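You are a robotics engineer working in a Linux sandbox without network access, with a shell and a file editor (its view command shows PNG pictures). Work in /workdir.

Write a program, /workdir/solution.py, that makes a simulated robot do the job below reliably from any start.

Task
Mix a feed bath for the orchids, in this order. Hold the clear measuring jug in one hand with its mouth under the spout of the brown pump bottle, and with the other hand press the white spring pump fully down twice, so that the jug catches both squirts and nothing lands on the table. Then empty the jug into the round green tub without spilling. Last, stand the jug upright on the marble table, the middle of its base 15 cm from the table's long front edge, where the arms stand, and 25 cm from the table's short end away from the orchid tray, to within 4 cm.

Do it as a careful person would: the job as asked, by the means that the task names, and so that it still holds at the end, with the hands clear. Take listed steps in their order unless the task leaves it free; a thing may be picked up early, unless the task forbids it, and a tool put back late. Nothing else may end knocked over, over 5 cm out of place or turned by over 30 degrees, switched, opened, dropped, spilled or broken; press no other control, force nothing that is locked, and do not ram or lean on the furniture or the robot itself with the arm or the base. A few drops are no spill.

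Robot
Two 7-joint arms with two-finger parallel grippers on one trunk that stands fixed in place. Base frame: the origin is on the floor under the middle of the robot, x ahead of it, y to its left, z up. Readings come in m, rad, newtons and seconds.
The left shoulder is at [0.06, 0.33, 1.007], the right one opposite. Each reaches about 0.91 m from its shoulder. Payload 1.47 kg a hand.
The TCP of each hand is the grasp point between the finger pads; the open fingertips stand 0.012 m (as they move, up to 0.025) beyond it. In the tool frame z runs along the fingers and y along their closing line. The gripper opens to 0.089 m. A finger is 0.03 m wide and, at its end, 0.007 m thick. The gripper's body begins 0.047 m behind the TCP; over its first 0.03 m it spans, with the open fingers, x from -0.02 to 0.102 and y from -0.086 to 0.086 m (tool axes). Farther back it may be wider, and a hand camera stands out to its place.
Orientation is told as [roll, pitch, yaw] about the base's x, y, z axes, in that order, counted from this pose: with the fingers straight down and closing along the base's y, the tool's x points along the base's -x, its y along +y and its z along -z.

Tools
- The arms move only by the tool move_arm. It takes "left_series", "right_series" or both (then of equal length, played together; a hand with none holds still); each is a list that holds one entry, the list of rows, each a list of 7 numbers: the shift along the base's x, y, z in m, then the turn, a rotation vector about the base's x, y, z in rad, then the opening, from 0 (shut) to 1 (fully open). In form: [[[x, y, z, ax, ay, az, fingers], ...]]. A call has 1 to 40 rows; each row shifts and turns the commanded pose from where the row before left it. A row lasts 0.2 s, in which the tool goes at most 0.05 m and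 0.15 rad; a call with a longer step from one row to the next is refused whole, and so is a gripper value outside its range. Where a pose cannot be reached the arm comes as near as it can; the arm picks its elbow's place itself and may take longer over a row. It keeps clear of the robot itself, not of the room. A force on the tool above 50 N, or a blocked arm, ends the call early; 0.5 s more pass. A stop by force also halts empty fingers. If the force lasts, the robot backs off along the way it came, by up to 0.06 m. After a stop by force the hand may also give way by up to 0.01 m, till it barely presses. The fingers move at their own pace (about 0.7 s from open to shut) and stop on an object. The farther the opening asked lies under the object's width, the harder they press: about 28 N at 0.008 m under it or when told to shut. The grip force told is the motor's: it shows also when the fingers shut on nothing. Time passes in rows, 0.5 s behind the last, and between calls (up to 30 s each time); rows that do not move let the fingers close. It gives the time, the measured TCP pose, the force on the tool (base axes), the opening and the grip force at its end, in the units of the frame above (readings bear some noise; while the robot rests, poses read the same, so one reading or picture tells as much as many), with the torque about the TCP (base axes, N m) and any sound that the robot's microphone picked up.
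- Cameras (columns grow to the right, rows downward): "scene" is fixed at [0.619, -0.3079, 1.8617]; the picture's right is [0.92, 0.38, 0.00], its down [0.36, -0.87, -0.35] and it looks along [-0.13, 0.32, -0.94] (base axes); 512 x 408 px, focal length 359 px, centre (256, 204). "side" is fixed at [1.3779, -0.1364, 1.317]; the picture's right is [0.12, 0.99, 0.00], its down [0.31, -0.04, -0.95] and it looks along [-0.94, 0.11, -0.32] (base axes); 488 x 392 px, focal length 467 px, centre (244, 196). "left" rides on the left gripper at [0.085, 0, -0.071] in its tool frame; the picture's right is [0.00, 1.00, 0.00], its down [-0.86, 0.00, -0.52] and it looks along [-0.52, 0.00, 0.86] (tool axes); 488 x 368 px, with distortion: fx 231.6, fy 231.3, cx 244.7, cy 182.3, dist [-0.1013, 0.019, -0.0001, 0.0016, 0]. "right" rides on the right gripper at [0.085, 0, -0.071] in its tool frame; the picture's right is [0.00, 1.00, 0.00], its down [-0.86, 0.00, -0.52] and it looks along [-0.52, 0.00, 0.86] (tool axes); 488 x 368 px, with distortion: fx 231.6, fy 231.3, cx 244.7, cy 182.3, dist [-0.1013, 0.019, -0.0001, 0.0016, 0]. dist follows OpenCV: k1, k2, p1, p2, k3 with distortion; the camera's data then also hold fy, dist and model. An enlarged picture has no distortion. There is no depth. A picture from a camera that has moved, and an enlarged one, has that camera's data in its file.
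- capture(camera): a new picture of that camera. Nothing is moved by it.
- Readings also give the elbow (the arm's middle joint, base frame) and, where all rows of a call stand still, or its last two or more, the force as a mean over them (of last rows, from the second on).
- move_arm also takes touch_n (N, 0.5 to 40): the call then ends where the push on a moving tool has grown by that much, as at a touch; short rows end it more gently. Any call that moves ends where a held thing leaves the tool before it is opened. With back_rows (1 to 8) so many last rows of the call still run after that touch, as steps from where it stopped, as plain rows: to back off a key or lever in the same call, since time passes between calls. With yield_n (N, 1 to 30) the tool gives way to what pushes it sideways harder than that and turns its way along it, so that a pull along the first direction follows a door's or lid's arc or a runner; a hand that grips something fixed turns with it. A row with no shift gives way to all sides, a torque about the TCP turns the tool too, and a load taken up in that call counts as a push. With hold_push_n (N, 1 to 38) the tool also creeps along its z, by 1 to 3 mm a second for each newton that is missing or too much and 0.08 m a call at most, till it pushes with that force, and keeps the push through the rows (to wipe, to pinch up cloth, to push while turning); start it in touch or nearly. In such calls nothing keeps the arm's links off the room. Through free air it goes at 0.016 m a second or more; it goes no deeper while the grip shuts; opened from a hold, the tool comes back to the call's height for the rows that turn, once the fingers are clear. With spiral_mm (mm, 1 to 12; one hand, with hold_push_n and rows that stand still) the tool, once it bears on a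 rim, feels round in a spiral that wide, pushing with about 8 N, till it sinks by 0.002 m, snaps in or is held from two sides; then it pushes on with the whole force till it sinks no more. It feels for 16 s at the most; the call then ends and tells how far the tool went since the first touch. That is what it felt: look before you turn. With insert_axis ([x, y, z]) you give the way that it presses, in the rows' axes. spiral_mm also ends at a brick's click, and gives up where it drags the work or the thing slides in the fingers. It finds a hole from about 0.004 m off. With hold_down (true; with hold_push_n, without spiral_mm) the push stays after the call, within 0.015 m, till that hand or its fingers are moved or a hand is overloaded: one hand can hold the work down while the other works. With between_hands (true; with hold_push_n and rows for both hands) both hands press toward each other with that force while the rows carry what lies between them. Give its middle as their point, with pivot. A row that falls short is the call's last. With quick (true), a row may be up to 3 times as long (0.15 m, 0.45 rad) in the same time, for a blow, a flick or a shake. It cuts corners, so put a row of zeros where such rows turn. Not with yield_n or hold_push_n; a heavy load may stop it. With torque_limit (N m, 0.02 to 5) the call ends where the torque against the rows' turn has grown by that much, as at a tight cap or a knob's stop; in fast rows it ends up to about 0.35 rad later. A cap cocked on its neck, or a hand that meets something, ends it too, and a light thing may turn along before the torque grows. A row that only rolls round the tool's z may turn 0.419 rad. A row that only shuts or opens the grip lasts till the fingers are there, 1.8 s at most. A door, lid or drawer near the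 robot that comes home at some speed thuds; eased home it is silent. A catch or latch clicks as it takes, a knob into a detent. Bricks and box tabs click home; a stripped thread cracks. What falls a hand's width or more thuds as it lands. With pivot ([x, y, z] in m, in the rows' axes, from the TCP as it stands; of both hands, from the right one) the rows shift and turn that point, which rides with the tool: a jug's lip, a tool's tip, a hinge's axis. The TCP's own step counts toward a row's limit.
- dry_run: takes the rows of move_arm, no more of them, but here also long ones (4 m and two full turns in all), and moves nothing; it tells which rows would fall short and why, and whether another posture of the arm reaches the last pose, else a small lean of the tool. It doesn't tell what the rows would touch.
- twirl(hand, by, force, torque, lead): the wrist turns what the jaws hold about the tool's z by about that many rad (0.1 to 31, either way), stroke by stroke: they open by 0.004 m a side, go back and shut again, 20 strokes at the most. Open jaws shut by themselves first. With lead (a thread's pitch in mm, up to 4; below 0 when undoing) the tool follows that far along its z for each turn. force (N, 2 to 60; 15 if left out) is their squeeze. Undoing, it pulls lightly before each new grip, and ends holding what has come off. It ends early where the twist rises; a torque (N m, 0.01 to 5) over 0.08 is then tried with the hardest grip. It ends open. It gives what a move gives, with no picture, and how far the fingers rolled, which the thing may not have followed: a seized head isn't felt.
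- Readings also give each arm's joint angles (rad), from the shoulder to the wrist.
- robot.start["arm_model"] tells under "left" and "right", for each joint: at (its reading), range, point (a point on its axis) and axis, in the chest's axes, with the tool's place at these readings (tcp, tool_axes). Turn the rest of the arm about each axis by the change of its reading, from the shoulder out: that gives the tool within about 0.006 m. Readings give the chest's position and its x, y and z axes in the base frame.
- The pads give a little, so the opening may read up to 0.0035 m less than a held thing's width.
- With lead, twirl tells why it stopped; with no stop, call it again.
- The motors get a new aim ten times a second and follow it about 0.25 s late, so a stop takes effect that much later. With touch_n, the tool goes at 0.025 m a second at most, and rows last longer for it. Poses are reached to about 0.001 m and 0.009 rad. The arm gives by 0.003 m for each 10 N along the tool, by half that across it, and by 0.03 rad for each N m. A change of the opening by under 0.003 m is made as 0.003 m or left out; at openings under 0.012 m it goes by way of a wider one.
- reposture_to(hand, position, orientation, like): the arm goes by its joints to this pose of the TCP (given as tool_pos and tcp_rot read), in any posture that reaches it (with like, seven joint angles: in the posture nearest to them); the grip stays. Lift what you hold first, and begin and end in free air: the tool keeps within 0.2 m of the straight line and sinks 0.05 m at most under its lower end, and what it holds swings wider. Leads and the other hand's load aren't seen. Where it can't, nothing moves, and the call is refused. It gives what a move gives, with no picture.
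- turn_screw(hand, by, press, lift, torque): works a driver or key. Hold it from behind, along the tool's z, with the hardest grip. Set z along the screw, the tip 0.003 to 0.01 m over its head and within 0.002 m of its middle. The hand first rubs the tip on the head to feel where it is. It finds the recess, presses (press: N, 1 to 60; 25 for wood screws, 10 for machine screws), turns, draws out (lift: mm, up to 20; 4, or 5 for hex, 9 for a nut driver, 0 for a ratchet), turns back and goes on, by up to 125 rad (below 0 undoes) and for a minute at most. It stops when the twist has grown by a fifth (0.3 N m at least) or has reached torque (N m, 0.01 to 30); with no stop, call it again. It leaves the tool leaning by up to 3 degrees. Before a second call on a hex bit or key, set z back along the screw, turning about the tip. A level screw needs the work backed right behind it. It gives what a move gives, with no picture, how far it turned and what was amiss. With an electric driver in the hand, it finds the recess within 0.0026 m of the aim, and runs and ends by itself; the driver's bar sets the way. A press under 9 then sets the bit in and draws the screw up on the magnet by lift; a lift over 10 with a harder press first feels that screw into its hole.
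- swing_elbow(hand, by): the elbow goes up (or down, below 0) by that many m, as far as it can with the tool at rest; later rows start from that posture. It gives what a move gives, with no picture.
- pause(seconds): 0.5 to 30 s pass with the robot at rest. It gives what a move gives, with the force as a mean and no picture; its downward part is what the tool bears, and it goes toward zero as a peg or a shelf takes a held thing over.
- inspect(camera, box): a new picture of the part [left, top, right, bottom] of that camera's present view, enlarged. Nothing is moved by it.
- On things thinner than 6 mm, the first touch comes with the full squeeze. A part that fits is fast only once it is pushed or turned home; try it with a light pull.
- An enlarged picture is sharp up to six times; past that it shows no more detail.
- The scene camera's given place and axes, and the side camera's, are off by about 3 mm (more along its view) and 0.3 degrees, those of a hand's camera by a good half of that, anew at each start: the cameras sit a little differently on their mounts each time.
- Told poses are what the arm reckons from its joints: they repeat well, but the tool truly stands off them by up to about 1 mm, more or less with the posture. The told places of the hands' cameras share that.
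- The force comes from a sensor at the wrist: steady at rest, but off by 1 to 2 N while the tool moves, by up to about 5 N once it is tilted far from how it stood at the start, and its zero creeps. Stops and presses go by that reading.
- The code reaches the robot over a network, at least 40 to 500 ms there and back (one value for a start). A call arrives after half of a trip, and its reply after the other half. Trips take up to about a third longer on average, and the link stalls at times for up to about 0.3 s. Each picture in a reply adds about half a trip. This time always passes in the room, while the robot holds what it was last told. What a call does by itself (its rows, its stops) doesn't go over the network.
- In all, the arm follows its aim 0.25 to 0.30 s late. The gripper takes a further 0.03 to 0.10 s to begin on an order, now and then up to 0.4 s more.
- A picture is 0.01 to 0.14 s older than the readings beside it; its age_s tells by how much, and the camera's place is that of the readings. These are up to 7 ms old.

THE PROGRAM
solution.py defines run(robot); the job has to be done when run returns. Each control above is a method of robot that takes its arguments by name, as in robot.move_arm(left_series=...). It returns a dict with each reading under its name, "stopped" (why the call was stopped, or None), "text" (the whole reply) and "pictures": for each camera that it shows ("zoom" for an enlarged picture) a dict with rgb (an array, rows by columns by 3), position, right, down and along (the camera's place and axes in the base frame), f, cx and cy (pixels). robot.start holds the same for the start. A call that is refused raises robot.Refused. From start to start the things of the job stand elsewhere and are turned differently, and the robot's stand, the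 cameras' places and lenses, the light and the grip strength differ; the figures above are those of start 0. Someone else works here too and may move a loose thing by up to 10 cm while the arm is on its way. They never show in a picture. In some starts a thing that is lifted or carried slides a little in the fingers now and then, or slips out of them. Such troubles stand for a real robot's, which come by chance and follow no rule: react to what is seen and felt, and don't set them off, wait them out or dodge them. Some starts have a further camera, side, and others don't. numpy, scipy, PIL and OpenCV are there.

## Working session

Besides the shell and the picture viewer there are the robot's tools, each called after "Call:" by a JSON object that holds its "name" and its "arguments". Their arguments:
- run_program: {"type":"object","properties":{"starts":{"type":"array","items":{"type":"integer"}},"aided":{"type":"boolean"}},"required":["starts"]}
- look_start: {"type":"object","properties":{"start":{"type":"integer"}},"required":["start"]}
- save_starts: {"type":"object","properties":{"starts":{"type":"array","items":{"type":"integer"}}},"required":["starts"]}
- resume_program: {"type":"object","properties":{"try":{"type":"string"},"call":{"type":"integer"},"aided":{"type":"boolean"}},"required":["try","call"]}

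Start 0 reads:
time: 0.0
left_tool_pos: [0.382, 0.0863, 1.1967]
left_tcp_rot: [-0.002, -0.002, 0.0]
left_ft_force: [0.0, 0.0, 0.0]
left_torque: [0.0, 0.0, 0.0]
left_width: 0.0888
left_grasp_force: 0.0
left_joint angles: [0.621, -0.162, 0.023, 1.548, 0.003, 1.752, -2.498]
left_elbow: [0.063, 0.3261, 1.305]
right_tool_pos: [0.3296, -0.2117, 1.2099]
right_tcp_rot: [0.0, 0.002, 0.0]
right_ft_force: [0.0, 0.0, 0.0]
right_torque: [0.0, 0.0, 0.0]
right_width: 0.0888
right_grasp_force: 0.0
right_joint angles: [1.244, -0.593, -0.468, 1.775, -0.269, 1.899, -2.382]
right_elbow: [0.0422, -0.456, 1.2761]
chest position: [0.0, -0.0001, 1.0069]
chest axes: [[1.0, -0.0002, 0.0], [0.0002, 1.0, 0.0], [0.0, 0.0, 1.0]]
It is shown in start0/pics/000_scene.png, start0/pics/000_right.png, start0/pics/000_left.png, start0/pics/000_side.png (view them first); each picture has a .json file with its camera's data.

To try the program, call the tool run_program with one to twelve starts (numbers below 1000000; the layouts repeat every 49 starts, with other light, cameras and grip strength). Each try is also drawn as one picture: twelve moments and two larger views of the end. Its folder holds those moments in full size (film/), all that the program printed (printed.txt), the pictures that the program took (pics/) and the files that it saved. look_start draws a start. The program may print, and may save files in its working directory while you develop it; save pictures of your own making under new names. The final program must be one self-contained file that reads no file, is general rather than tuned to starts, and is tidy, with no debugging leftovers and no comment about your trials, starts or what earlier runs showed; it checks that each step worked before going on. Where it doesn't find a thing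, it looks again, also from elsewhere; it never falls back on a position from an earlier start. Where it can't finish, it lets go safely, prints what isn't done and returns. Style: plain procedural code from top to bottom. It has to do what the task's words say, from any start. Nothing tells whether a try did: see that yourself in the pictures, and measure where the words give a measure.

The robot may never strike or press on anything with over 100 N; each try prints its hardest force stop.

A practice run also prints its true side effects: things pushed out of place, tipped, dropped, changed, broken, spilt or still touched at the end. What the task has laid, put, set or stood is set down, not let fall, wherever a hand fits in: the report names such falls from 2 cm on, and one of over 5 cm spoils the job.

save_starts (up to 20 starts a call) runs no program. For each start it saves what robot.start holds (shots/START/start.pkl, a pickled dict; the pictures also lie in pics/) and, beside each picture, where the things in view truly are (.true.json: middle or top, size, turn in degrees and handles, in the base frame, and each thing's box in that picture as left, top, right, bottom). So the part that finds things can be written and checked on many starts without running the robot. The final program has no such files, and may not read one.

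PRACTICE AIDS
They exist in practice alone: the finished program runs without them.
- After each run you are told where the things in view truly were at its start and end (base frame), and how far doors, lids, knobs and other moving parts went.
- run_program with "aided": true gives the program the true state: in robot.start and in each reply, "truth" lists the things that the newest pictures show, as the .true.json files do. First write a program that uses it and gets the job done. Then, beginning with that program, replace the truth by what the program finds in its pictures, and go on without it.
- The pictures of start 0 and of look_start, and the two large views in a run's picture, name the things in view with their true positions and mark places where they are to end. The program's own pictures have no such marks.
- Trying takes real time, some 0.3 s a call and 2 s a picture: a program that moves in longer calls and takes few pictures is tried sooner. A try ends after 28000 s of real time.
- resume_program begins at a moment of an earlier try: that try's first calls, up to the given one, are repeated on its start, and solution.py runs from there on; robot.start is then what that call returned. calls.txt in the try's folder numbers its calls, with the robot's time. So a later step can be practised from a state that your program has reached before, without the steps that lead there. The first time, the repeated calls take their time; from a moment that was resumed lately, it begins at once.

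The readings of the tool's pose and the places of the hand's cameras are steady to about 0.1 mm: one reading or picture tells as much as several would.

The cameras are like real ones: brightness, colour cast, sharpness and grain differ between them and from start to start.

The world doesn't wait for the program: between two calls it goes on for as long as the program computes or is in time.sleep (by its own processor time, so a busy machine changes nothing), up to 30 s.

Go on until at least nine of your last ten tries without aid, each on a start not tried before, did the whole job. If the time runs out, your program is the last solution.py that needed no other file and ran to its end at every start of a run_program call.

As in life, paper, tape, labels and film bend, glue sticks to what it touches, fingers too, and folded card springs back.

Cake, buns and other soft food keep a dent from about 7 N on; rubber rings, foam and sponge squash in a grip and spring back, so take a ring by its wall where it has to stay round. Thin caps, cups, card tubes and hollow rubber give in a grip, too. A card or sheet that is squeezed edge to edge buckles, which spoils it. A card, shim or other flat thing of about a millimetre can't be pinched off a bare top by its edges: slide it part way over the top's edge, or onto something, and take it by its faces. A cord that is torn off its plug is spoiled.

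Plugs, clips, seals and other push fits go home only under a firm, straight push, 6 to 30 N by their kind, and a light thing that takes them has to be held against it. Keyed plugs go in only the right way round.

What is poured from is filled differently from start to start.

```bash
cd /workdir; ls -laR . | head -50; for f in start0/pics/*.json; do echo $f; cat $f; echo; done; nproc; free -g; python3 -V; pip list 2>/dev/null
```

```text
.:
total 16
drwxr-xr-x  4 agent agent 4096 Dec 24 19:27 .
drwxr-xr-x 22 root  root  4096 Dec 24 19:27 ..
drwxr-xr-x  2 agent agent 4096 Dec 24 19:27 pics
drwxr-xr-x  3 agent agent 4096 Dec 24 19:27 start0

./pics:
total 8
drwxr-xr-x 2 agent agent 4096 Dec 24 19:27 .
drwxr-xr-x 4 agent agent 4096 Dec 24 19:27 ..

./start0:
total 12
drwxr-xr-x 3 agent agent 4096 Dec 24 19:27 .
drwxr-xr-x 4 agent agent 4096 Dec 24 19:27 ..
drwxr-xr-x 2 agent agent 4096 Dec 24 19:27 pics

./start0/pics:
total 1084
drwxr-xr-x 2 agent agent   4096 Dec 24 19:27 .
drwxr-xr-x 3 agent agent   4096 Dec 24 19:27 ..
-rw-r--r-- 1 agent agent    272 Jan  1  1970 000_left.json
-rw-r--r-- 1 agent agent 238711 Jan  1  1970 000_left.png
-rw-r--r-- 1 agent agent    276 Jan  1  1970 000_right.json
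-rw-r--r-- 1 agent agent 222513 Jan  1  1970 000_right.png
-rw-r--r-- 1 agent agent    197 Jan  1  1970 000_scene.json
-rw-r--r-- 1 agent agent 345622 Jan  1  1970 000_scene.png
-rw-r--r-- 1 agent agent    196 Jan  1  1970 000_side.json
-rw-r--r-- 1 agent agent 267375 Jan  1  1970 000_side.png
start0/pics/000_left.json
{"position": [0.2967, 0.0862, 1.2671], "right": [-0.0007, 1.0, -0.002], "down": [0.855, 0.0017, 0.5187], "along": [0.5187, -0.0013, -0.855], "f": 231.6, "cx": 244.7, "cy": 182.3, "fy": 231.3, "dist": [-0.1013, 0.019, -0.0001, 0.0016, 0], "model": "radial", "age_s": 0.039}
start0/pics/000_right.json
{"position": [0.2451, -0.2114, 1.2794], "right": [-0.0012, 1.0, -0.0014], "down": [0.8562, 0.0017, 0.5166], "along": [0.5166, -0.0006, -0.8562], "f": 231.6, "cx": 244.7, "cy": 182.3, "fy": 231.3, "dist": [-0.1013, 0.019, -0.0001, 0.0016, 0], "model": "radial", "age_s": 0.025}
start0/pics/000_scene.json
{"position": [0.619, -0.3079, 1.8617], "right": [0.9231, 0.3847, 0.0], "down": [0.3606, -0.8653, -0.3482], "along": [-0.1339, 0.3214, -0.9374], "f": 358.8, "cx": 256.0, "cy": 204.0, "age_s": 0.045}
start0/pics/000_side.json
{"position": [1.3779, -0.1364, 1.317], "right": [0.1163, 0.9932, 0.0], "down": [0.314, -0.0368, -0.9487], "along": [-0.9423, 0.1103, -0.3162], "f": 467.0, "cx": 244.0, "cy": 196.0, "age_s": 0.032}
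2
               total        used        free      shared  buff/cache   available
Mem:               3           0           3           0           0           3
Swap:              0           0           0
Python 3.13.15
```

View /workdir/start0/pics/000_scene.png

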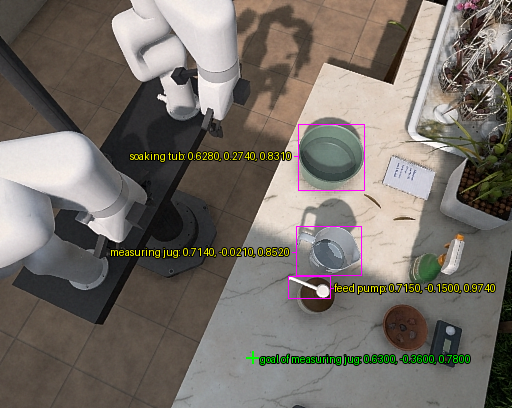

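View /workdir/start0/pics/000_side.png

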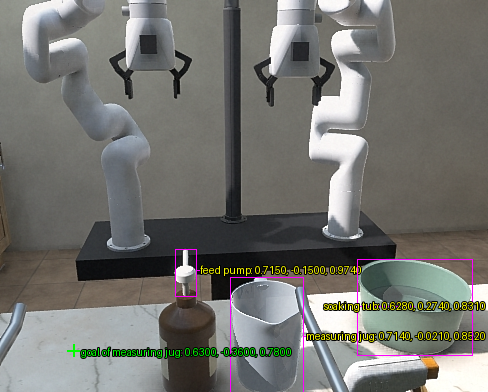

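View /workdir/start0/pics/000_left.png

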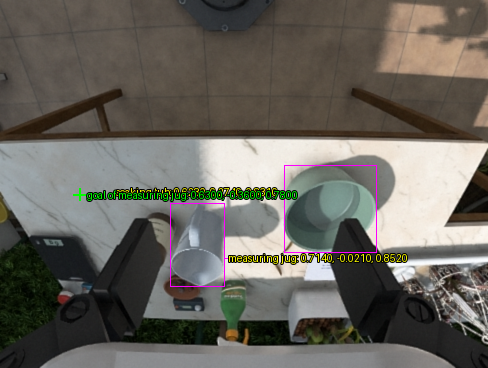

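View /workdir/start0/pics/000_right.png

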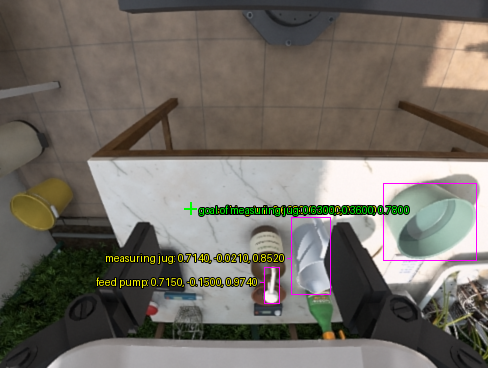

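Call:
{"name": "save_starts", "arguments": {"starts": [0,1,2,3,4,5,6,7,8,9,10,11,12,13,14,15,16,17,18,19]}}

```text
shots/0: start.pkl, pics/000_scene.true.json, pics/000_right.true.json, pics/000_left.true.json, pics/000_side.true.json
shots/1: start.pkl, pics/000_scene.true.json, pics/000_right.true.json, pics/000_left.true.json, pics/000_side.true.json
shots/2: start.pkl, pics/000_scene.true.json, pics/000_right.true.json, pics/000_left.true.json, pics/000_side.true.json
shots/3: start.pkl, pics/000_scene.true.json, pics/000_right.true.json, pics/000_left.true.json, pics/000_side.true.json
shots/4: start.pkl, pics/000_scene.true.json, pics/000_right.true.json, pics/000_left.true.json, pics/000_side.true.json
shots/5: start.pkl, pics/000_scene.true.json, pics/000_right.true.json, pics/000_left.true.json, pics/000_side.true.json
shots/6: start.pkl, pics/000_scene.true.json, pics/000_right.true.json, pics/000_left.true.json, pics/000_side.true.json
shots/7: start.pkl, pics/000_scene.true.json, pics/000_right.true.json, pics/000_left.true.json, pics/000_side.true.json
shots/8: start.pkl, pics/000_scene.true.json, pics/000_right.true.json, pics/000_left.true.json, pics/000_side.true.json
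shots/9: start.pkl, pics/000_scene.true.json, pics/000_right.true.json, pics/000_left.true.json, pics/000_side.true.json
shots/10: start.pkl, pics/000_scene.true.json, pics/000_right.true.json, pics/000_left.true.json, pics/000_side.true.json
shots/11: start.pkl, pics/000_scene.true.json, pics/000_right.true.json, pics/000_left.true.json, pics/000_side.true.json
shots/12: start.pkl, pics/000_scene.true.json, pics/000_right.true.json, pics/000_left.true.json, pics/000_side.true.json
shots/13: start.pkl, pics/000_scene.true.json, pics/000_right.true.json, pics/000_left.true.json, pics/000_side.true.json
shots/14: start.pkl, pics/000_scene.true.json, pics/000_right.true.json, pics/000_left.true.json, pics/000_side.true.json
shots/15: start.pkl, pics/000_scene.true.json, pics/000_right.true.json, pics/000_left.true.json, pics/000_side.true.json
shots/16: start.pkl, pics/000_scene.true.json, pics/000_right.true.json, pics/000_left.true.json, pics/000_side.true.json
shots/17: start.pkl, pics/000_scene.true.json, pics/000_right.true.json, pics/000_left.true.json, pics/000_side.true.json
shots/18: start.pkl, pics/000_scene.true.json, pics/000_right.true.json, pics/000_left.true.json, pics/000_side.true.json
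shots/19: start.pkl, pics/000_scene.true.json, pics/000_right.true.json, pics/000_left.true.json, pics/000_side.true.json
```

```bash
cd /workdir; ls -R shots | head -40; python3 -c "
import numpy, scipy, cv2, PIL; print(numpy.__version__, scipy.__version__, cv2.__version__, PIL.__version__)"; python3 -c "import matplotlib; print(matplotlib.__version__)"; python3 -c "import torch"; python3 -c "import sklearn"; python3 -c "import skimage"; which gcc g++
```

```text
shots:
0
1
10
11
12
13
14
15
16
17
18
19
2
3
4
5
6
7
8
9

shots/0:
pics
start.pkl

shots/0/pics:
000_left.json
000_left.png
000_left.true.json
000_right.json
000_right.png
000_right.true.json
000_scene.json
000_scene.png
000_scene.true.json
000_side.json
000_side.png
000_side.true.json

2.3.5 1.16.1 4.12.0 12.3.0Traceback (most recent call last):
  File "<string>", line 1, in <module>
    import matplotlib; print(matplotlib.__version__)
    ^^^^^^^^^^^^^^^^^
ModuleNotFoundError: No module named 'matplotlib'
Traceback (most recent call last):
  File "<string>", line 1, in <module>
    import torch
ModuleNotFoundError: No module named 'torch'
Traceback (most recent call last):
  File "<string>", line 1, in <module>
    import sklearn
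ModuleNotFoundError: No module named 'sklearn'
Traceback (most recent call last):
  File "<string>", line 1, in <module>
    import skimage
ModuleNotFoundError: No module named 'skimage'
which: no gcc in (/usr/local/sbin:/usr/local/bin:/usr/sbin:/usr/bin:/sbin:/bin)
which: no g++ in (/usr/local/sbin:/usr/local/bin:/usr/sbin:/usr/bin:/sbin:/bin)
```

```bash
cd /workdir; cat shots/0/pics/000_scene.true.json; echo; cat shots/0/pics/000_left.true.json; echo; python3 -c "
import pickle
d=pickle.load(open('shots/0/start.pkl','rb'))
for k,v in d.items():
    if k=='pictures':
        for c,p in v.items(): print(c,{a:(b.shape if a=='rgb' else b) for a,b in p.items()})
    else: print(k,repr(v))
"
```

```text
{"time_s": 0.0, "things": [{"name": "measuring jug", "centre": [0.714, -0.021, 0.852], "size": [0.173, 0.12, 0.145], "yaw": 179.0, "tilt": 0, "foot_top_z": [0.78, 0.925], "handles": [[0.634, -0.02, 0.86]], "box": [296, 226, 361, 275]}, {"name": "feed pump", "centre": [0.715, -0.15, 0.974], "handles": [[0.73, -0.15, 0.985]], "moves": "slides", "axis": [0.0, 0.0, -1.0], "now": -0.0, "shut_open": [0.0, 0.013], "box": [288, 276, 330, 298]}, {"name": "soaking tub", "centre": [0.628, 0.274, 0.831], "size": [0.204, 0.199, 0.103], "yaw": 90.0, "tilt": 0, "foot_top_z": [0.78, 0.883], "box": [298, 124, 364, 190]}, {"name": "marble table front strip", "top": [0.615, 0.04, 0.78], "size": [1.24, 0.25], "yaw": -90.0}]}
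{"time_s": 0.0, "things": [{"name": "measuring jug", "centre": [0.714, -0.021, 0.852], "size": [0.173, 0.12, 0.145], "yaw": 179.0, "tilt": 0, "foot_top_z": [0.78, 0.925], "handles": [[0.634, -0.02, 0.86]], "box": [170, 203, 224, 286]}, {"name": "feed pump", "centre": [0.715, -0.15, 0.974], "handles": [[0.73, -0.15, 0.985]], "moves": "slides", "axis": [0.0, 0.0, -1.0], "now": -0.0, "shut_open": [0.0, 0.013]}, {"name": "soaking tub", "centre": [0.628, 0.274, 0.831], "size": [0.204, 0.199, 0.103], "yaw": 90.0, "tilt": 0, "foot_top_z": [0.78, 0.883], "box": [284, 165, 376, 252]}, {"name": "marble table front strip", "top": [0.615, 0.04, 0.78], "size": [1.24, 0.25], "yaw": -90.0}]}
stopped None
text 'time: 0.0\nleft_tool_pos: [0.382, 0.0863, 1.1967]\nleft_tcp_rot: [-0.002, -0.002, 0.0]\nleft_ft_force: [0.0, 0.0, 0.0]\nleft_torque: [0.0, 0.0, 0.0]\nleft_width: 0.0888\nleft_grasp_force: 0.0\nleft_joint angles: [0.621, -0.162, 0.023, 1.548, 0.003, 1.752, -2.498]\nleft_elbow: [0.063, 0.3261, 1.305]\nright_tool_pos: [0.3296, -0.2117, 1.2099]\nright_tcp_rot: [0.0, 0.002, 0.0]\nright_ft_force: [0.0, 0.0, 0.0]\nright_torque: [0.0, 0.0, 0.0]\nright_width: 0.0888\nright_grasp_force: 0.0\nright_joint angles: [1.244, -0.593, -0.468, 1.775, -0.269, 1.899, -2.382]\nright_elbow: [0.0422, -0.456, 1.2761]\nchest position: [0.0, -0.0001, 1.0069]\nchest axes: [[1.0, -0.0002, 0.0], [0.0002, 1.0, 0.0], [0.0, 0.0, 1.0]]'
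time 0.0
left_tool_pos [0.382, 0.0863, 1.1967]
left_tcp_rot [-0.002, -0.002, 0.0]
left_ft_force [0.0, 0.0, 0.0]
left_torque [0.0, 0.0, 0.0]
left_width 0.0888
left_grasp_force 0.0
left_joint angles [0.621, -0.162, 0.023, 1.548, 0.003, 1.752, -2.498]
left_elbow [0.063, 0.3261, 1.305]
right_tool_pos [0.3296, -0.2117, 1.2099]
right_tcp_rot [0.0, 0.002, 0.0]
right_ft_force [0.0, 0.0, 0.0]
right_torque [0.0, 0.0, 0.0]
right_width 0.0888
right_grasp_force 0.0
right_joint angles [1.244, -0.593, -0.468, 1.775, -0.269, 1.899, -2.382]
right_elbow [0.0422, -0.456, 1.2761]
chest position [0.0, -0.0001, 1.0069]
chest axes [[1.0, -0.0002, 0.0], [0.0002, 1.0, 0.0], [0.0, 0.0, 1.0]]
scene {'position': array([ 0.619 , -0.3079,  1.8617]), 'right': array([0.9231, 0.3847, 0.    ]), 'down': array([ 0.3606, -0.8653, -0.3482]), 'along': array([-0.1339,  0.3214, -0.9374]), 'f': 358.8, 'cx': 256.0, 'cy': 204.0, 'age_s': 0.045, 'rgb': (408, 512, 3)}
right {'position': array([ 0.2451, -0.2114,  1.2794]), 'right': array([-0.0012,  1.    , -0.0014]), 'down': array([0.8562, 0.0017, 0.5166]), 'along': array([ 5.166e-01, -6.000e-04, -8.562e-01]), 'f': 231.6, 'cx': 244.7, 'cy': 182.3, 'fy': 231.3, 'dist': array([-1.013e-01,  1.900e-02, -1.000e-04,  1.600e-03,  0.000e+00]), 'model': 'radial', 'age_s': 0.025, 'rgb': (368, 488, 3)}
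left {'position': array([0.2967, 0.0862, 1.2671]), 'right': array([-7.e-04,  1.e+00, -2.e-03]), 'down': array([0.855 , 0.0017, 0.5187]), 'along': array([ 0.5187, -0.0013, -0.855 ]), 'f': 231.6, 'cx': 244.7, 'cy': 182.3, 'fy': 231.3, 'dist': array([-1.013e-01,  1.900e-02, -1.000e-04,  1.600e-03,  0.000e+00]), 'model': 'radial', 'age_s': 0.039, 'rgb': (368, 488, 3)}
side {'position': array([ 1.3779, -0.1364,  1.317 ]), 'right': array([0.1163, 0.9932, 0.    ]), 'down': array([ 0.314 , -0.0368, -0.9487]), 'along': array([-0.9423,  0.1103, -0.3162]), 'f': 467.0, 'cx': 244.0, 'cy': 196.0, 'age_s': 0.032, 'rgb': (392, 488, 3)}
arm_model {'left': {'at': [0.62186, -0.16162, 0.02217, 1.54863, 0.00367, 1.75266, -2.49704], 'range': [[-3.05433, 3.05433], [-2.02458, 2.05949], [-3.05433, 3.05433], [-0.05236, 3.15905], [-3.05433, 3.05433], [-1.65806, 3.10669], [-3.05433, 3.05433]], 'point': [[0.06, 0.33, 0.0], [0.06, 0.33, 0.0], [0.0217, 0.3575, 0.2892], [0.0631, 0.3263, 0.2976], [0.3208, 0.1323, 0.4364], [0.3208, 0.1323, 0.4364], [0.3817, 0.0865, 0.3395]], 'axis': [[0.0, 0.0, -1.0], [0.5826, 0.8128, 0.0], [0.1307, -0.0937, -0.987], [0.6002, 0.7998, 0.0036], [-0.786, 0.5907, -0.1826], [0.6008, 0.7994, 0.0], [-0.0015, 0.001, 1.0]], 'slides': [False, False, False, False, False, False, False], 'tcp': [0.382, 0.0864, 0.1897], 'tool_axes': [[-1.0, -0.0001, -0.0014], [-0.0001, 1.0, -0.0011], [0.0015, -0.001, -1.0]]}, 'right': {'at': [1.24425, -0.59271, -0.46792, 1.7743, -0.26896, 1.89805, -2.38272], 'range': [[-3.05433, 3.05433], [-2.02458, 2.05949], [-3.05433, 3.05433], [-0.05236, 3.15905], [-3.05433, 3.05433], [-1.65806, 3.10669], [-3.05433, 3.05433]], 'point': [[0.06, -0.33, 0.0], [0.06, -0.33, 0.0], [0.0075, -0.485, 0.243], [0.0424, -0.4558, 0.2692], [0.2746, -0.2639, 0.4498], [0.2746, -0.2639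, 0.4498], [0.3296, -0.2117, 0.3527]], 'axis': [[0.0, 0.0, 1.0], [-0.9472, 0.3208, 0.0], [-0.1792, -0.5291, 0.8295], [-0.7253, 0.6406, 0.2519], [0.6872, 0.6519, 0.3206], [-0.6883, 0.7254, 0.0003], [-0.0009, -0.0004, -1.0]], 'slides': [False, False, False, False, False, False, False], 'tcp': [0.3295, -0.2117, 0.2029], 'tool_axes': [[-1.0, -0.0003, 0.0009], [-0.0003, 1.0, -0.0004], [-0.0009, -0.0004, -1.0]]}}
```

Call:
{"name": "save_starts", "arguments": {"starts": [20,21,22,23,24,25,26,27,28,29,30,31,32,33,34,35,36,37,38,39]}}

```text
shots/20: start.pkl, pics/000_scene.true.json, pics/000_right.true.json, pics/000_left.true.json, pics/000_side.true.json
shots/21: start.pkl, pics/000_scene.true.json, pics/000_right.true.json, pics/000_left.true.json, pics/000_side.true.json
shots/22: start.pkl, pics/000_scene.true.json, pics/000_right.true.json, pics/000_left.true.json, pics/000_side.true.json
shots/23: start.pkl, pics/000_scene.true.json, pics/000_right.true.json, pics/000_left.true.json, pics/000_side.true.json
shots/24: start.pkl, pics/000_scene.true.json, pics/000_right.true.json, pics/000_left.true.json, pics/000_side.true.json
shots/25: start.pkl, pics/000_scene.true.json, pics/000_right.true.json, pics/000_left.true.json, pics/000_side.true.json
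shots/26: start.pkl, pics/000_scene.true.json, pics/000_right.true.json, pics/000_left.true.json, pics/000_side.true.json
shots/27: start.pkl, pics/000_scene.true.json, pics/000_right.true.json, pics/000_left.true.json, pics/000_side.true.json
shots/28: start.pkl, pics/000_scene.true.json, pics/000_right.true.json, pics/000_left.true.json, pics/000_side.true.json
shots/29: start.pkl, pics/000_scene.true.json, pics/000_right.true.json, pics/000_left.true.json, pics/000_side.true.json
shots/30: start.pkl, pics/000_scene.true.json, pics/000_right.true.json, pics/000_left.true.json, pics/000_side.true.json
shots/31: start.pkl, pics/000_scene.true.json, pics/000_right.true.json, pics/000_left.true.json, pics/000_side.true.json
shots/32: start.pkl, pics/000_scene.true.json, pics/000_right.true.json, pics/000_left.true.json, pics/000_side.true.json
shots/33: start.pkl, pics/000_scene.true.json, pics/000_right.true.json, pics/000_left.true.json, pics/000_side.true.json
shots/34: start.pkl, pics/000_scene.true.json, pics/000_right.true.json, pics/000_left.true.json, pics/000_side.true.json
shots/35: start.pkl, pics/000_scene.true.json, pics/000_right.true.json, pics/000_left.true.json, pics/000_side.true.json
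shots/36: start.pkl, pics/000_scene.true.json, pics/000_right.true.json, pics/000_left.true.json, pics/000_side.true.json
shots/37: start.pkl, pics/000_scene.true.json, pics/000_right.true.json, pics/000_left.true.json, pics/000_side.true.json
shots/38: start.pkl, pics/000_scene.true.json, pics/000_right.true.json, pics/000_left.true.json, pics/000_side.true.json
shots/39: start.pkl, pics/000_scene.true.json, pics/000_right.true.json, pics/000_left.true.json, pics/000_side.true.json
```

```bash
cd /workdir; cat > tr.py <<'E'
import json,glob,pickle,sys,os
ss=sorted(int(s) for s in os.listdir('shots'))
for s in ss:
    T={}
    for f in glob.glob(f'shots/{s}/pics/*.true.json'):
        for t in json.load(open(f))['things']: T[t['name']]=t
    d=pickle.load(open(f'shots/{s}/start.pkl','rb'))
    j=T.get('measuring jug',{});p=T.get('feed pump',{});u=T.get('soaking tub',{});m=T.get('marble table front strip',{})
    print(s,'J',j.get('centre'),j.get('size'),j.get('yaw'),j.get('handles'),'P',p.get('centre'),p.get('handles'),p.get('shut_open'),'T',u.get('centre'),u.get('size'),'M',m.get('top'),m.get('size'),m.get('yaw'),[k for k in T if k not in('measuring jug','feed pump','soaking tub','marble table front strip')], len(d['pictures']), d['chest position'])
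E
python3 tr.py
```

```text
0 J [0.714, -0.021, 0.852] [0.173, 0.12, 0.145] 179.0 [[0.634, -0.02, 0.86]] P [0.715, -0.15, 0.974] [[0.73, -0.15, 0.985]] [0.0, 0.013] T [0.628, 0.274, 0.831] [0.204, 0.199, 0.103] M [0.615, 0.04, 0.78] [1.24, 0.25] -90.0 [] 4 [0.0, -0.0001, 1.0069]
1 J [0.54, -0.037, 0.852] [0.173, 0.12, 0.145] -74.0 [[0.562, -0.114, 0.86]] P [0.665, -0.1, 0.974] [[0.68, -0.1, 0.985]] [0.0, 0.013] T [0.576, 0.241, 0.831] [0.204, 0.199, 0.103] M [0.565, 0.09, 0.78] [1.24, 0.25] -90.0 [] 4 [0.0, 0.0001, 1.007]
2 J [0.448, -0.183, 0.852] [0.173, 0.12, 0.145] 116.0 [[0.412, -0.111, 0.86]] P [0.615, -0.05, 0.974] [[0.63, -0.05, 0.985]] [0.0, 0.013] T [0.503, 0.297, 0.831] [0.204, 0.199, 0.103] M [0.515, 0.14, 0.78] [1.24, 0.25] -90.0 [] 4 [-0.0001, 0.0001, 1.0071]
3 J [0.682, -0.261, 0.852] [0.173, 0.12, 0.145] -22.0 [[0.756, -0.29, 0.86]] P [0.665, -0.1, 0.974] [[0.68, -0.1, 0.985]] [0.0, 0.013] T [0.59, 0.28, 0.831] [0.204, 0.199, 0.103] M [0.565, 0.09, 0.78] [1.24, 0.25] -90.0 [] 4 [-0.0001, -0.0001, 1.007]
4 J [0.515, -0.241, 0.852] [0.173, 0.12, 0.145] -120.0 [[0.475, -0.311, 0.86]] P [0.665, -0.05, 0.974] [[0.68, -0.05, 0.985]] [0.0, 0.013] T [0.584, 0.225, 0.831] [0.204, 0.199, 0.103] M [0.565, 0.14, 0.78] [1.24, 0.25] -90.0 [] 4 [-0.0001, 0.0001, 1.007]
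5 J [0.536, -0.27, 0.852] [0.173, 0.12, 0.145] -46.0 [[0.592, -0.327, 0.86]] P [0.615, -0.05, 0.974] [[0.63, -0.05, 0.985]] [0.0, 0.013] T [0.548, 0.393, 0.831] [0.204, 0.199, 0.103] M [0.515, 0.14, 0.78] [1.24, 0.25] -90.0 ['orchid feed bottle'] 4 [-0.0001, 0.0, 1.007]
6 J [0.463, -0.153, 0.852] [0.173, 0.12, 0.145] -43.0 [[0.521, -0.208, 0.86]] P [0.615, -0.05, 0.974] [[0.63, -0.05, 0.985]] [0.0, 0.013] T [0.505, 0.418, 0.831] [0.204, 0.199, 0.103] M [0.515, 0.14, 0.78] [1.24, 0.25] -90.0 [] 4 [0.0001, -0.0001, 1.007]
7 J [0.569, -0.258, 0.852] [0.173, 0.12, 0.145] -38.0 [[0.632, -0.308, 0.86]] P [0.665, -0.1, 0.974] [[0.68, -0.1, 0.985]] [0.0, 0.013] T [0.582, 0.128, 0.831] [0.204, 0.199, 0.103] M [0.565, 0.09, 0.78] [1.24, 0.25] -90.0 [] 4 [-0.0, -0.0001, 1.0069]
8 J [0.495, -0.231, 0.852] [0.173, 0.12, 0.145] 176.0 [[0.415, -0.225, 0.86]] P [0.665, -0.15, 0.974] [[0.68, -0.15, 0.985]] [0.0, 0.013] T [0.586, 0.057, 0.831] [0.204, 0.199, 0.103] M [0.565, 0.04, 0.78] [1.24, 0.25] -90.0 [] 4 [0.0001, -0.0001, 1.007]
9 J [0.505, -0.123, 0.852] [0.173, 0.12, 0.145] 40.0 [[0.567, -0.071, 0.86]] P [0.665, -0.05, 0.974] [[0.68, -0.05, 0.985]] [0.0, 0.013] T [0.591, 0.37, 0.831] [0.204, 0.199, 0.103] M [0.565, 0.14, 0.78] [1.24, 0.25] -90.0 [] 4 [0.0001, 0.0, 1.0069]
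10 J [0.557, -0.122, 0.852] [0.173, 0.12, 0.145] -92.0 [[0.555, -0.202, 0.86]] P [0.715, -0.1, 0.974] [[0.73, -0.1, 0.985]] [0.0, 0.013] T [0.686, 0.425, 0.831] [0.204, 0.199, 0.103] M [0.615, 0.09, 0.78] [1.24, 0.25] -90.0 [] 4 [-0.0002, -0.0001, 1.0069]
11 J [0.617, 0.067, 0.852] [0.173, 0.12, 0.145] -41.0 [[0.678, 0.015, 0.86]] P [0.665, -0.1, 0.974] [[0.68, -0.1, 0.985]] [0.0, 0.013] T [0.575, 0.414, 0.831] [0.204, 0.199, 0.103] M [0.565, 0.09, 0.78] [1.24, 0.25] -90.0 [] 4 [0.0002, 0.0001, 1.007]
12 J [0.448, -0.1, 0.852] [0.173, 0.12, 0.145] -95.0 [[0.44, -0.18, 0.86]] P [0.615, -0.15, 0.974] [[0.63, -0.15, 0.985]] [0.0, 0.013] T [0.486, 0.14, 0.831] [0.204, 0.199, 0.103] M [0.515, 0.04, 0.78] [1.24, 0.25] -90.0 [] 4 [-0.0001, -0.0002, 1.007]
13 J [0.557, -0.246, 0.852] [0.173, 0.12, 0.145] 33.0 [[0.625, -0.203, 0.86]] P [0.715, -0.1, 0.974] [[0.73, -0.1, 0.985]] [0.0, 0.013] T [0.562, 0.033, 0.831] [0.204, 0.199, 0.103] M [0.615, 0.09, 0.78] [1.24, 0.25] -90.0 [] 4 [0.0001, 0.0001, 1.0067]
14 J [0.517, 0.083, 0.852] [0.173, 0.12, 0.145] -152.0 [[0.446, 0.046, 0.86]] P [0.665, -0.15, 0.974] [[0.68, -0.15, 0.985]] [0.0, 0.013] T [0.546, 0.339, 0.831] [0.204, 0.199, 0.103] M [0.565, 0.04, 0.78] [1.24, 0.25] -90.0 [] 4 [-0.0001, -0.0001, 1.0071]
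15 J [0.53, -0.092, 0.852] [0.173, 0.12, 0.145] 117.0 [[0.494, -0.02, 0.86]] P [0.665, -0.05, 0.974] [[0.68, -0.05, 0.985]] [0.0, 0.013] T [0.534, 0.278, 0.831] [0.204, 0.199, 0.103] M [0.565, 0.14, 0.78] [1.24, 0.25] -90.0 [] 4 [0.0, 0.0001, 1.0069]
16 J [0.517, -0.104, 0.852] [0.173, 0.12, 0.145] 68.0 [[0.547, -0.029, 0.86]] P [0.665, -0.1, 0.974] [[0.68, -0.1, 0.985]] [0.0, 0.013] T [0.594, 0.19, 0.831] [0.204, 0.199, 0.103] M [0.565, 0.09, 0.78] [1.24, 0.25] -90.0 [] 4 [-0.0001, -0.0001, 1.007]
17 J [0.459, -0.093, 0.852] [0.173, 0.12, 0.145] -73.0 [[0.482, -0.17, 0.86]] P [0.615, -0.1, 0.974] [[0.63, -0.1, 0.985]] [0.0, 0.013] T [0.517, 0.319, 0.831] [0.204, 0.199, 0.103] M [0.515, 0.09, 0.78] [1.24, 0.25] -90.0 [] 4 [0.0, -0.0001, 1.0071]
18 J [0.538, -0.158, 0.852] [0.173, 0.12, 0.145] -83.0 [[0.548, -0.237, 0.86]] P [0.715, -0.15, 0.974] [[0.73, -0.15, 0.985]] [0.0, 0.013] T [0.587, 0.266, 0.831] [0.204, 0.199, 0.103] M [0.615, 0.04, 0.78] [1.24, 0.25] -90.0 [] 4 [0.0001, 0.0001, 1.007]
19 J [0.522, -0.234, 0.852] [0.173, 0.12, 0.145] 125.0 [[0.476, -0.169, 0.86]] P [0.665, -0.1, 0.974] [[0.68, -0.1, 0.985]] [0.0, 0.013] T [0.576, 0.43, 0.831] [0.204, 0.199, 0.103] M [0.565, 0.09, 0.78] [1.24, 0.25] -90.0 [] 4 [-0.0001, 0.0, 1.0071]
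20 J [0.526, -0.106, 0.852] [0.173, 0.12, 0.145] 75.0 [[0.546, -0.028, 0.86]] P [0.665, -0.1, 0.974] [[0.68, -0.1, 0.985]] [0.0, 0.013] T [0.546, 0.373, 0.831] [0.204, 0.199, 0.103] M [0.565, 0.09, 0.78] [1.24, 0.25] -90.0 [] 4 [0.0003, 0.0001, 1.0069]
21 J [0.602, -0.26, 0.852] [0.173, 0.12, 0.145] -42.0 [[0.662, -0.313, 0.86]] P [0.715, -0.1, 0.974] [[0.73, -0.1, 0.985]] [0.0, 0.013] T [0.596, 0.299, 0.831] [0.204, 0.199, 0.103] M [0.615, 0.09, 0.78] [1.24, 0.25] -90.0 [] 4 [-0.0001, -0.0, 1.007]
22 J [0.679, -0.301, 0.852] [0.173, 0.12, 0.145] 7.0 [[0.759, -0.292, 0.86]] P [0.665, -0.15, 0.974] [[0.68, -0.15, 0.985]] [0.0, 0.013] T [0.581, 0.199, 0.831] [0.204, 0.199, 0.103] M [0.565, 0.04, 0.78] [1.24, 0.25] -90.0 [] 4 [-0.0001, -0.0001, 1.0072]
23 J [0.506, -0.174, 0.852] [0.173, 0.12, 0.145] 128.0 [[0.457, -0.11, 0.86]] P [0.665, -0.1, 0.974] [[0.68, -0.1, 0.985]] [0.0, 0.013] T [0.614, 0.116, 0.831] [0.204, 0.199, 0.103] M [0.565, 0.09, 0.78] [1.24, 0.25] -90.0 [] 4 [0.0, 0.0001, 1.007]
24 J [0.634, -0.262, 0.852] [0.173, 0.12, 0.145] 167.0 [[0.555, -0.244, 0.86]] P [0.615, -0.1, 0.974] [[0.63, -0.1, 0.985]] [0.0, 0.013] T [0.496, 0.399, 0.831] [0.204, 0.199, 0.103] M [0.515, 0.09, 0.78] [1.24, 0.25] -90.0 [] 4 [-0.0001, 0.0001, 1.0073]
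25 J [0.504, 0.082, 0.852] [0.173, 0.12, 0.145] -86.0 [[0.51, 0.002, 0.86]] P [0.665, -0.05, 0.974] [[0.68, -0.05, 0.985]] [0.0, 0.013] T [0.561, 0.397, 0.831] [0.204, 0.199, 0.103] M [0.565, 0.14, 0.78] [1.24, 0.25] -90.0 [] 4 [0.0001, 0.0001, 1.0071]
26 J [0.493, -0.087, 0.852] [0.173, 0.12, 0.145] 106.0 [[0.471, -0.01, 0.86]] P [0.665, -0.05, 0.974] [[0.68, -0.05, 0.985]] [0.0, 0.013] T [0.569, 0.214, 0.831] [0.204, 0.199, 0.103] M [0.565, 0.14, 0.78] [1.24, 0.25] -90.0 [] 4 [0.0, -0.0001, 1.0071]
27 J [0.461, -0.256, 0.852] [0.173, 0.12, 0.145] -154.0 [[0.389, -0.291, 0.86]] P [0.615, -0.15, 0.974] [[0.63, -0.15, 0.985]] [0.0, 0.013] T [0.572, 0.055, 0.831] [0.204, 0.199, 0.103] M [0.515, 0.04, 0.78] [1.24, 0.25] -90.0 [] 4 [0.0001, -0.0, 1.0071]
28 J [0.509, -0.121, 0.852] [0.173, 0.12, 0.145] 174.0 [[0.429, -0.112, 0.86]] P [0.665, -0.15, 0.974] [[0.68, -0.15, 0.985]] [0.0, 0.013] T [0.582, 0.247, 0.831] [0.204, 0.199, 0.103] M [0.565, 0.04, 0.78] [1.24, 0.25] -90.0 [] 4 [-0.0, -0.0001, 1.0069]
29 J [0.52, -0.14, 0.852] [0.173, 0.12, 0.145] 18.0 [[0.596, -0.114, 0.86]] P [0.665, -0.1, 0.974] [[0.68, -0.1, 0.985]] [0.0, 0.013] T [0.573, 0.403, 0.831] [0.204, 0.199, 0.103] M [0.565, 0.09, 0.78] [1.24, 0.25] -90.0 [] 4 [0.0001, -0.0001, 1.007]
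30 J [0.522, -0.245, 0.852] [0.173, 0.12, 0.145] 17.0 [[0.599, -0.221, 0.86]] P [0.665, -0.1, 0.974] [[0.68, -0.1, 0.985]] [0.0, 0.013] T [0.53, 0.313, 0.831] [0.204, 0.199, 0.103] M [0.565, 0.09, 0.78] [1.24, 0.25] -90.0 [] 4 [0.0, 0.0001, 1.007]
31 J [0.544, -0.307, 0.852] [0.173, 0.12, 0.145] -156.0 [[0.47, -0.34, 0.86]] P [0.665, -0.15, 0.974] [[0.68, -0.15, 0.985]] [0.0, 0.013] T [0.618, 0.383, 0.831] [0.204, 0.199, 0.103] M [0.565, 0.04, 0.78] [1.24, 0.25] -90.0 [] 4 [0.0001, -0.0, 1.007]
32 J [0.576, 0.061, 0.852] [0.173, 0.12, 0.145] -6.0 [[0.655, 0.052, 0.86]] P [0.715, -0.1, 0.974] [[0.73, -0.1, 0.985]] [0.0, 0.013] T [0.615, 0.42, 0.831] [0.204, 0.199, 0.103] M [0.615, 0.09, 0.78] [1.24, 0.25] -90.0 [] 4 [-0.0001, 0.0, 1.0072]
33 J [0.507, -0.238, 0.852] [0.173, 0.12, 0.145] 124.0 [[0.461, -0.172, 0.86]] P [0.665, -0.05, 0.974] [[0.68, -0.05, 0.985]] [0.0, 0.013] T [0.588, 0.44, 0.831] [0.204, 0.199, 0.103] M [0.565, 0.14, 0.78] [1.24, 0.25] -90.0 [] 4 [-0.0, -0.0001, 1.007]
34 J [0.447, -0.085, 0.852] [0.173, 0.12, 0.145] -73.0 [[0.471, -0.162, 0.86]] P [0.615, -0.1, 0.974] [[0.63, -0.1, 0.985]] [0.0, 0.013] T [0.466, 0.245, 0.831] [0.204, 0.199, 0.103] M [0.515, 0.09, 0.78] [1.24, 0.25] -90.0 [] 4 [0.0, -0.0, 1.007]
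35 J [0.553, -0.015, 0.852] [0.173, 0.12, 0.145] -134.0 [[0.497, -0.073, 0.86]] P [0.715, -0.05, 0.974] [[0.73, -0.05, 0.985]] [0.0, 0.013] T [0.626, 0.444, 0.831] [0.204, 0.199, 0.103] M [0.615, 0.14, 0.78] [1.24, 0.25] -90.0 [] 4 [0.0, 0.0, 1.0069]
36 J [0.543, -0.22, 0.852] [0.173, 0.12, 0.145] -161.0 [[0.467, -0.246, 0.86]] P [0.615, -0.05, 0.974] [[0.63, -0.05, 0.985]] [0.0, 0.013] T [0.543, 0.197, 0.831] [0.204, 0.199, 0.103] M [0.515, 0.14, 0.78] [1.24, 0.25] -90.0 ['orchid feed bottle'] 4 [0.0, -0.0, 1.0068]
37 J [0.555, -0.066, 0.852] [0.173, 0.12, 0.145] 152.0 [[0.484, -0.029, 0.86]] P [0.715, -0.05, 0.974] [[0.73, -0.05, 0.985]] [0.0, 0.013] T [0.616, 0.265, 0.831] [0.204, 0.199, 0.103] M [0.615, 0.14, 0.78] [1.24, 0.25] -90.0 [] 4 [-0.0001, -0.0002, 1.0073]
38 J [0.542, -0.192, 0.852] [0.173, 0.12, 0.145] 80.0 [[0.556, -0.113, 0.86]] P [0.665, -0.05, 0.974] [[0.68, -0.05, 0.985]] [0.0, 0.013] T [0.601, 0.494, 0.831] [0.204, 0.199, 0.103] M [0.565, 0.14, 0.78] [1.24, 0.25] -90.0 [] 4 [0.0001, 0.0, 1.007]
39 J [0.571, 0.021, 0.852] [0.173, 0.12, 0.145] -179.0 [[0.491, 0.019, 0.86]] P [0.715, -0.1, 0.974] [[0.73, -0.1, 0.985]] [0.0, 0.013] T [0.611, 0.303, 0.831] [0.204, 0.199, 0.103] M [0.615, 0.09, 0.78] [1.24, 0.25] -90.0 [] 4 [-0.0, -0.0, 1.0074]
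```

```bash
cd /workdir; mkdir -p v; cat > mont.py <<'E'
import sys,numpy as np,cv2
def mont(ims,cols,out,labels=None):
    h=max(i.shape[0] for i in ims);w=max(i.shape[1] for i in ims)
    rows=(len(ims)+cols-1)//cols
    M=np.zeros((rows*h,cols*w,3),np.uint8)
    for k,i in enumerate(ims):
        r,c=divmod(k,cols);M[r*h:r*h+i.shape[0],c*w:c*w+i.shape[1]]=i
        if labels: cv2.putText(M,str(labels[k]),(c*w+4,r*h+18),0,0.6,(0,255,255),2)
    cv2.imwrite(out,M)
if __name__=='__main__':
    cam=sys.argv[1];ss=[int(a) for a in sys.argv[3:]]
    mont([cv2.imread(f'shots/{s}/pics/000_{cam}.png') for s in ss],4,sys.argv[2],ss)
E
python3 mont.py scene v/m1.png 1 2 3 4 5 6 7 8 9 10 11 12
```

```text
(no output)
```

View /workdir/v/m1.png

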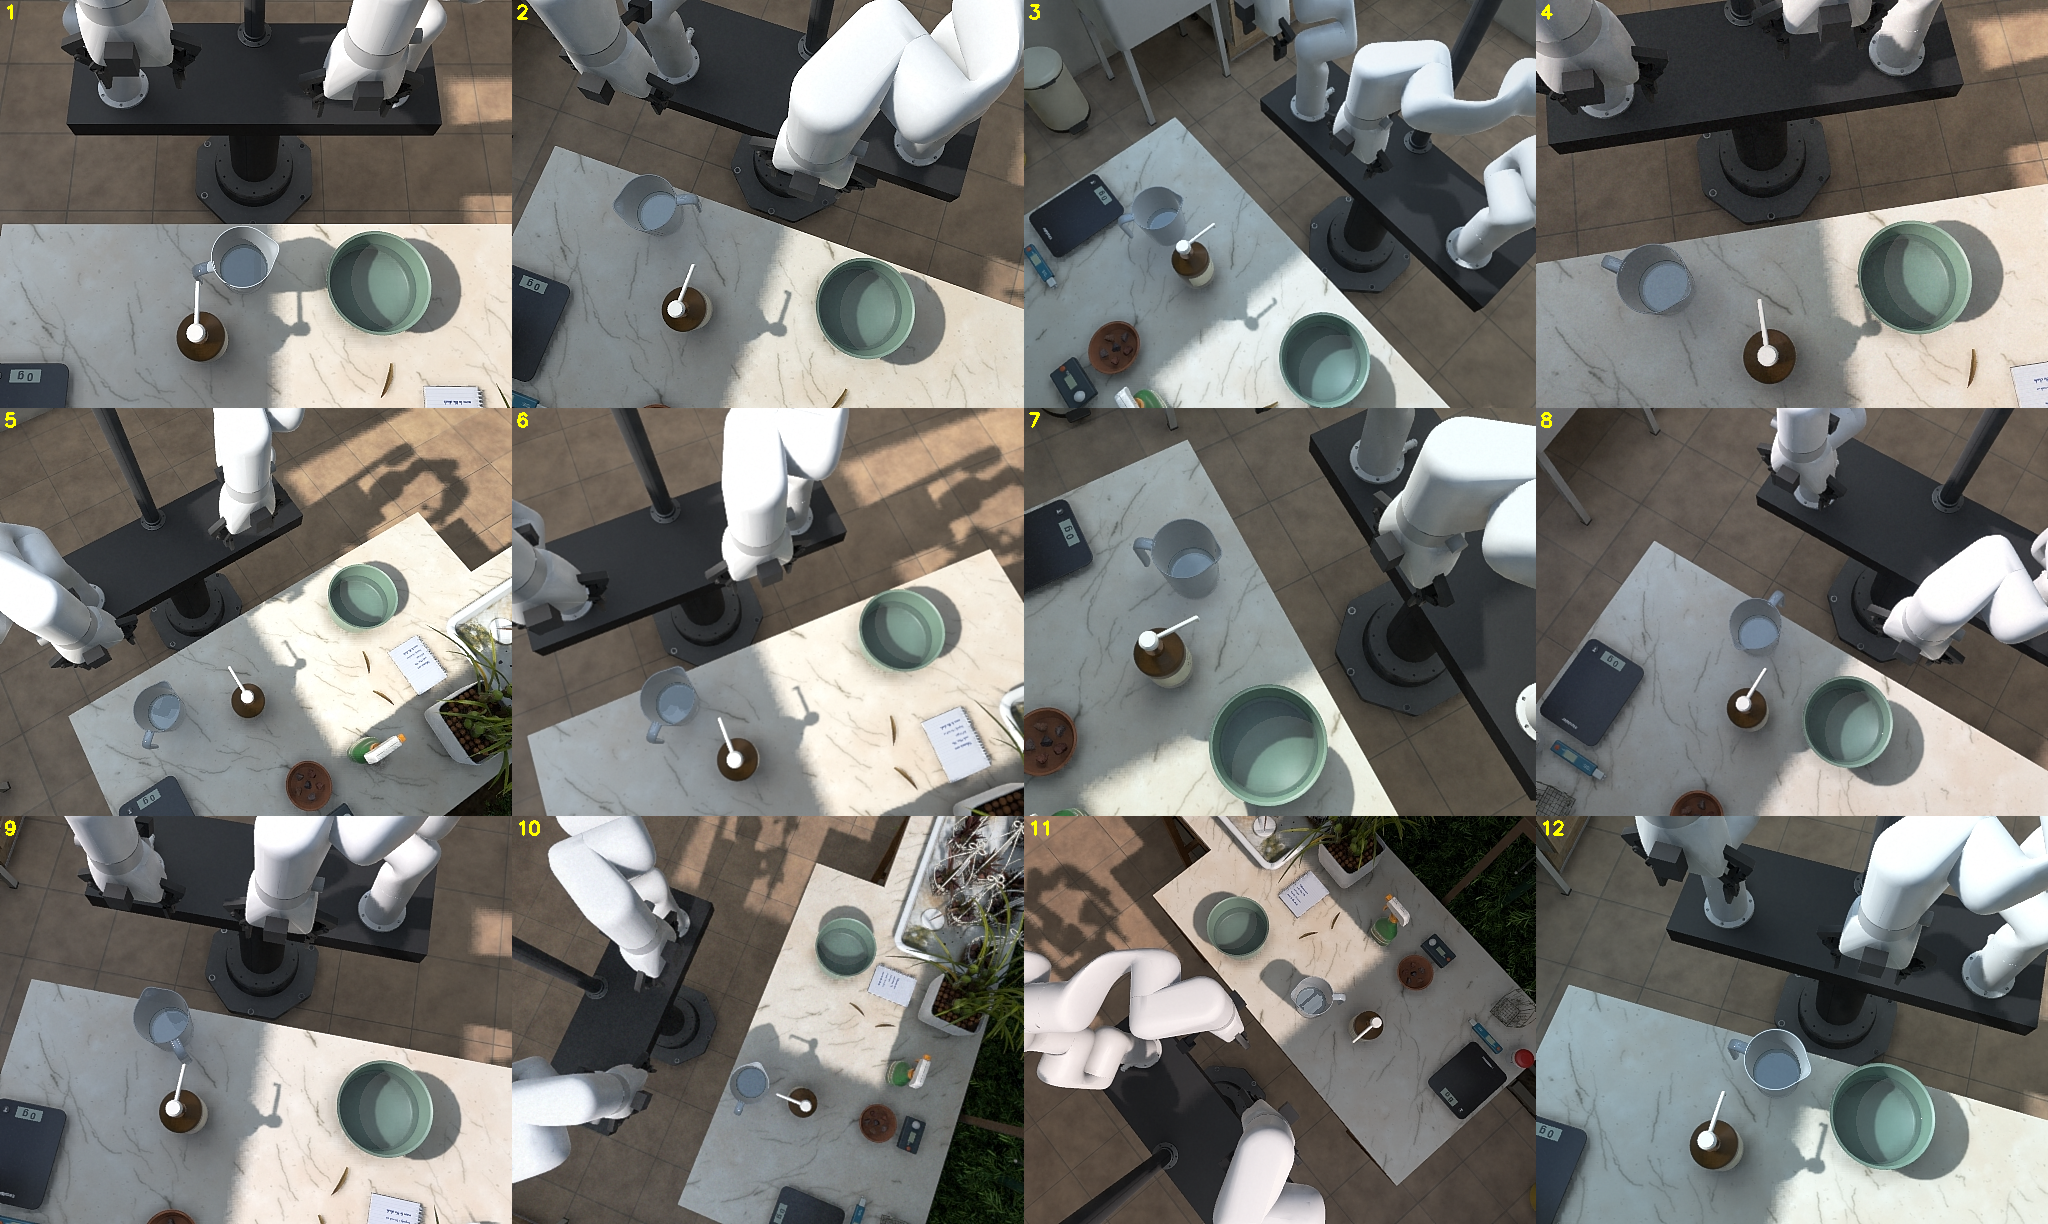

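Call:
{"name": "save_starts", "arguments": {"starts": [40,41,42,43,44,45,46,47,48,49,50,51,52,53,54,55,56,57,58,59]}}

```text
shots/40: start.pkl, pics/000_scene.true.json, pics/000_right.true.json, pics/000_left.true.json, pics/000_side.true.json
shots/41: start.pkl, pics/000_scene.true.json, pics/000_right.true.json, pics/000_left.true.json, pics/000_side.true.json
shots/42: start.pkl, pics/000_scene.true.json, pics/000_right.true.json, pics/000_left.true.json, pics/000_side.true.json
shots/43: start.pkl, pics/000_scene.true.json, pics/000_right.true.json, pics/000_left.true.json, pics/000_side.true.json
shots/44: start.pkl, pics/000_scene.true.json, pics/000_right.true.json, pics/000_left.true.json, pics/000_side.true.json
shots/45: start.pkl, pics/000_scene.true.json, pics/000_right.true.json, pics/000_left.true.json, pics/000_side.true.json
shots/46: start.pkl, pics/000_scene.true.json, pics/000_right.true.json, pics/000_left.true.json, pics/000_side.true.json
shots/47: start.pkl, pics/000_scene.true.json, pics/000_right.true.json, pics/000_left.true.json, pics/000_side.true.json
shots/48: start.pkl, pics/000_scene.true.json, pics/000_right.true.json, pics/000_left.true.json, pics/000_side.true.json
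shots/49: start.pkl, pics/000_scene.true.json, pics/000_right.true.json, pics/000_left.true.json, pics/000_side.true.json
shots/50: start.pkl, pics/000_scene.true.json, pics/000_right.true.json, pics/000_left.true.json, pics/000_side.true.json
shots/51: start.pkl, pics/000_scene.true.json, pics/000_right.true.json, pics/000_left.true.json, pics/000_side.true.json
shots/52: start.pkl, pics/000_scene.true.json, pics/000_right.true.json, pics/000_left.true.json, pics/000_side.true.json
shots/53: start.pkl, pics/000_scene.true.json, pics/000_right.true.json, pics/000_left.true.json, pics/000_side.true.json
shots/54: start.pkl, pics/000_scene.true.json, pics/000_right.true.json, pics/000_left.true.json, pics/000_side.true.json
shots/55: start.pkl, pics/000_scene.true.json, pics/000_right.true.json, pics/000_left.true.json, pics/000_side.true.json
shots/56: start.pkl, pics/000_scene.true.json, pics/000_right.true.json, pics/000_left.true.json, pics/000_side.true.json
shots/57: start.pkl, pics/000_scene.true.json, pics/000_right.true.json, pics/000_left.true.json, pics/000_side.true.json
shots/58: start.pkl, pics/000_scene.true.json, pics/000_right.true.json, pics/000_left.true.json, pics/000_side.true.json
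shots/59: start.pkl, pics/000_scene.true.json, pics/000_right.true.json, pics/000_left.true.json, pics/000_side.true.json
```

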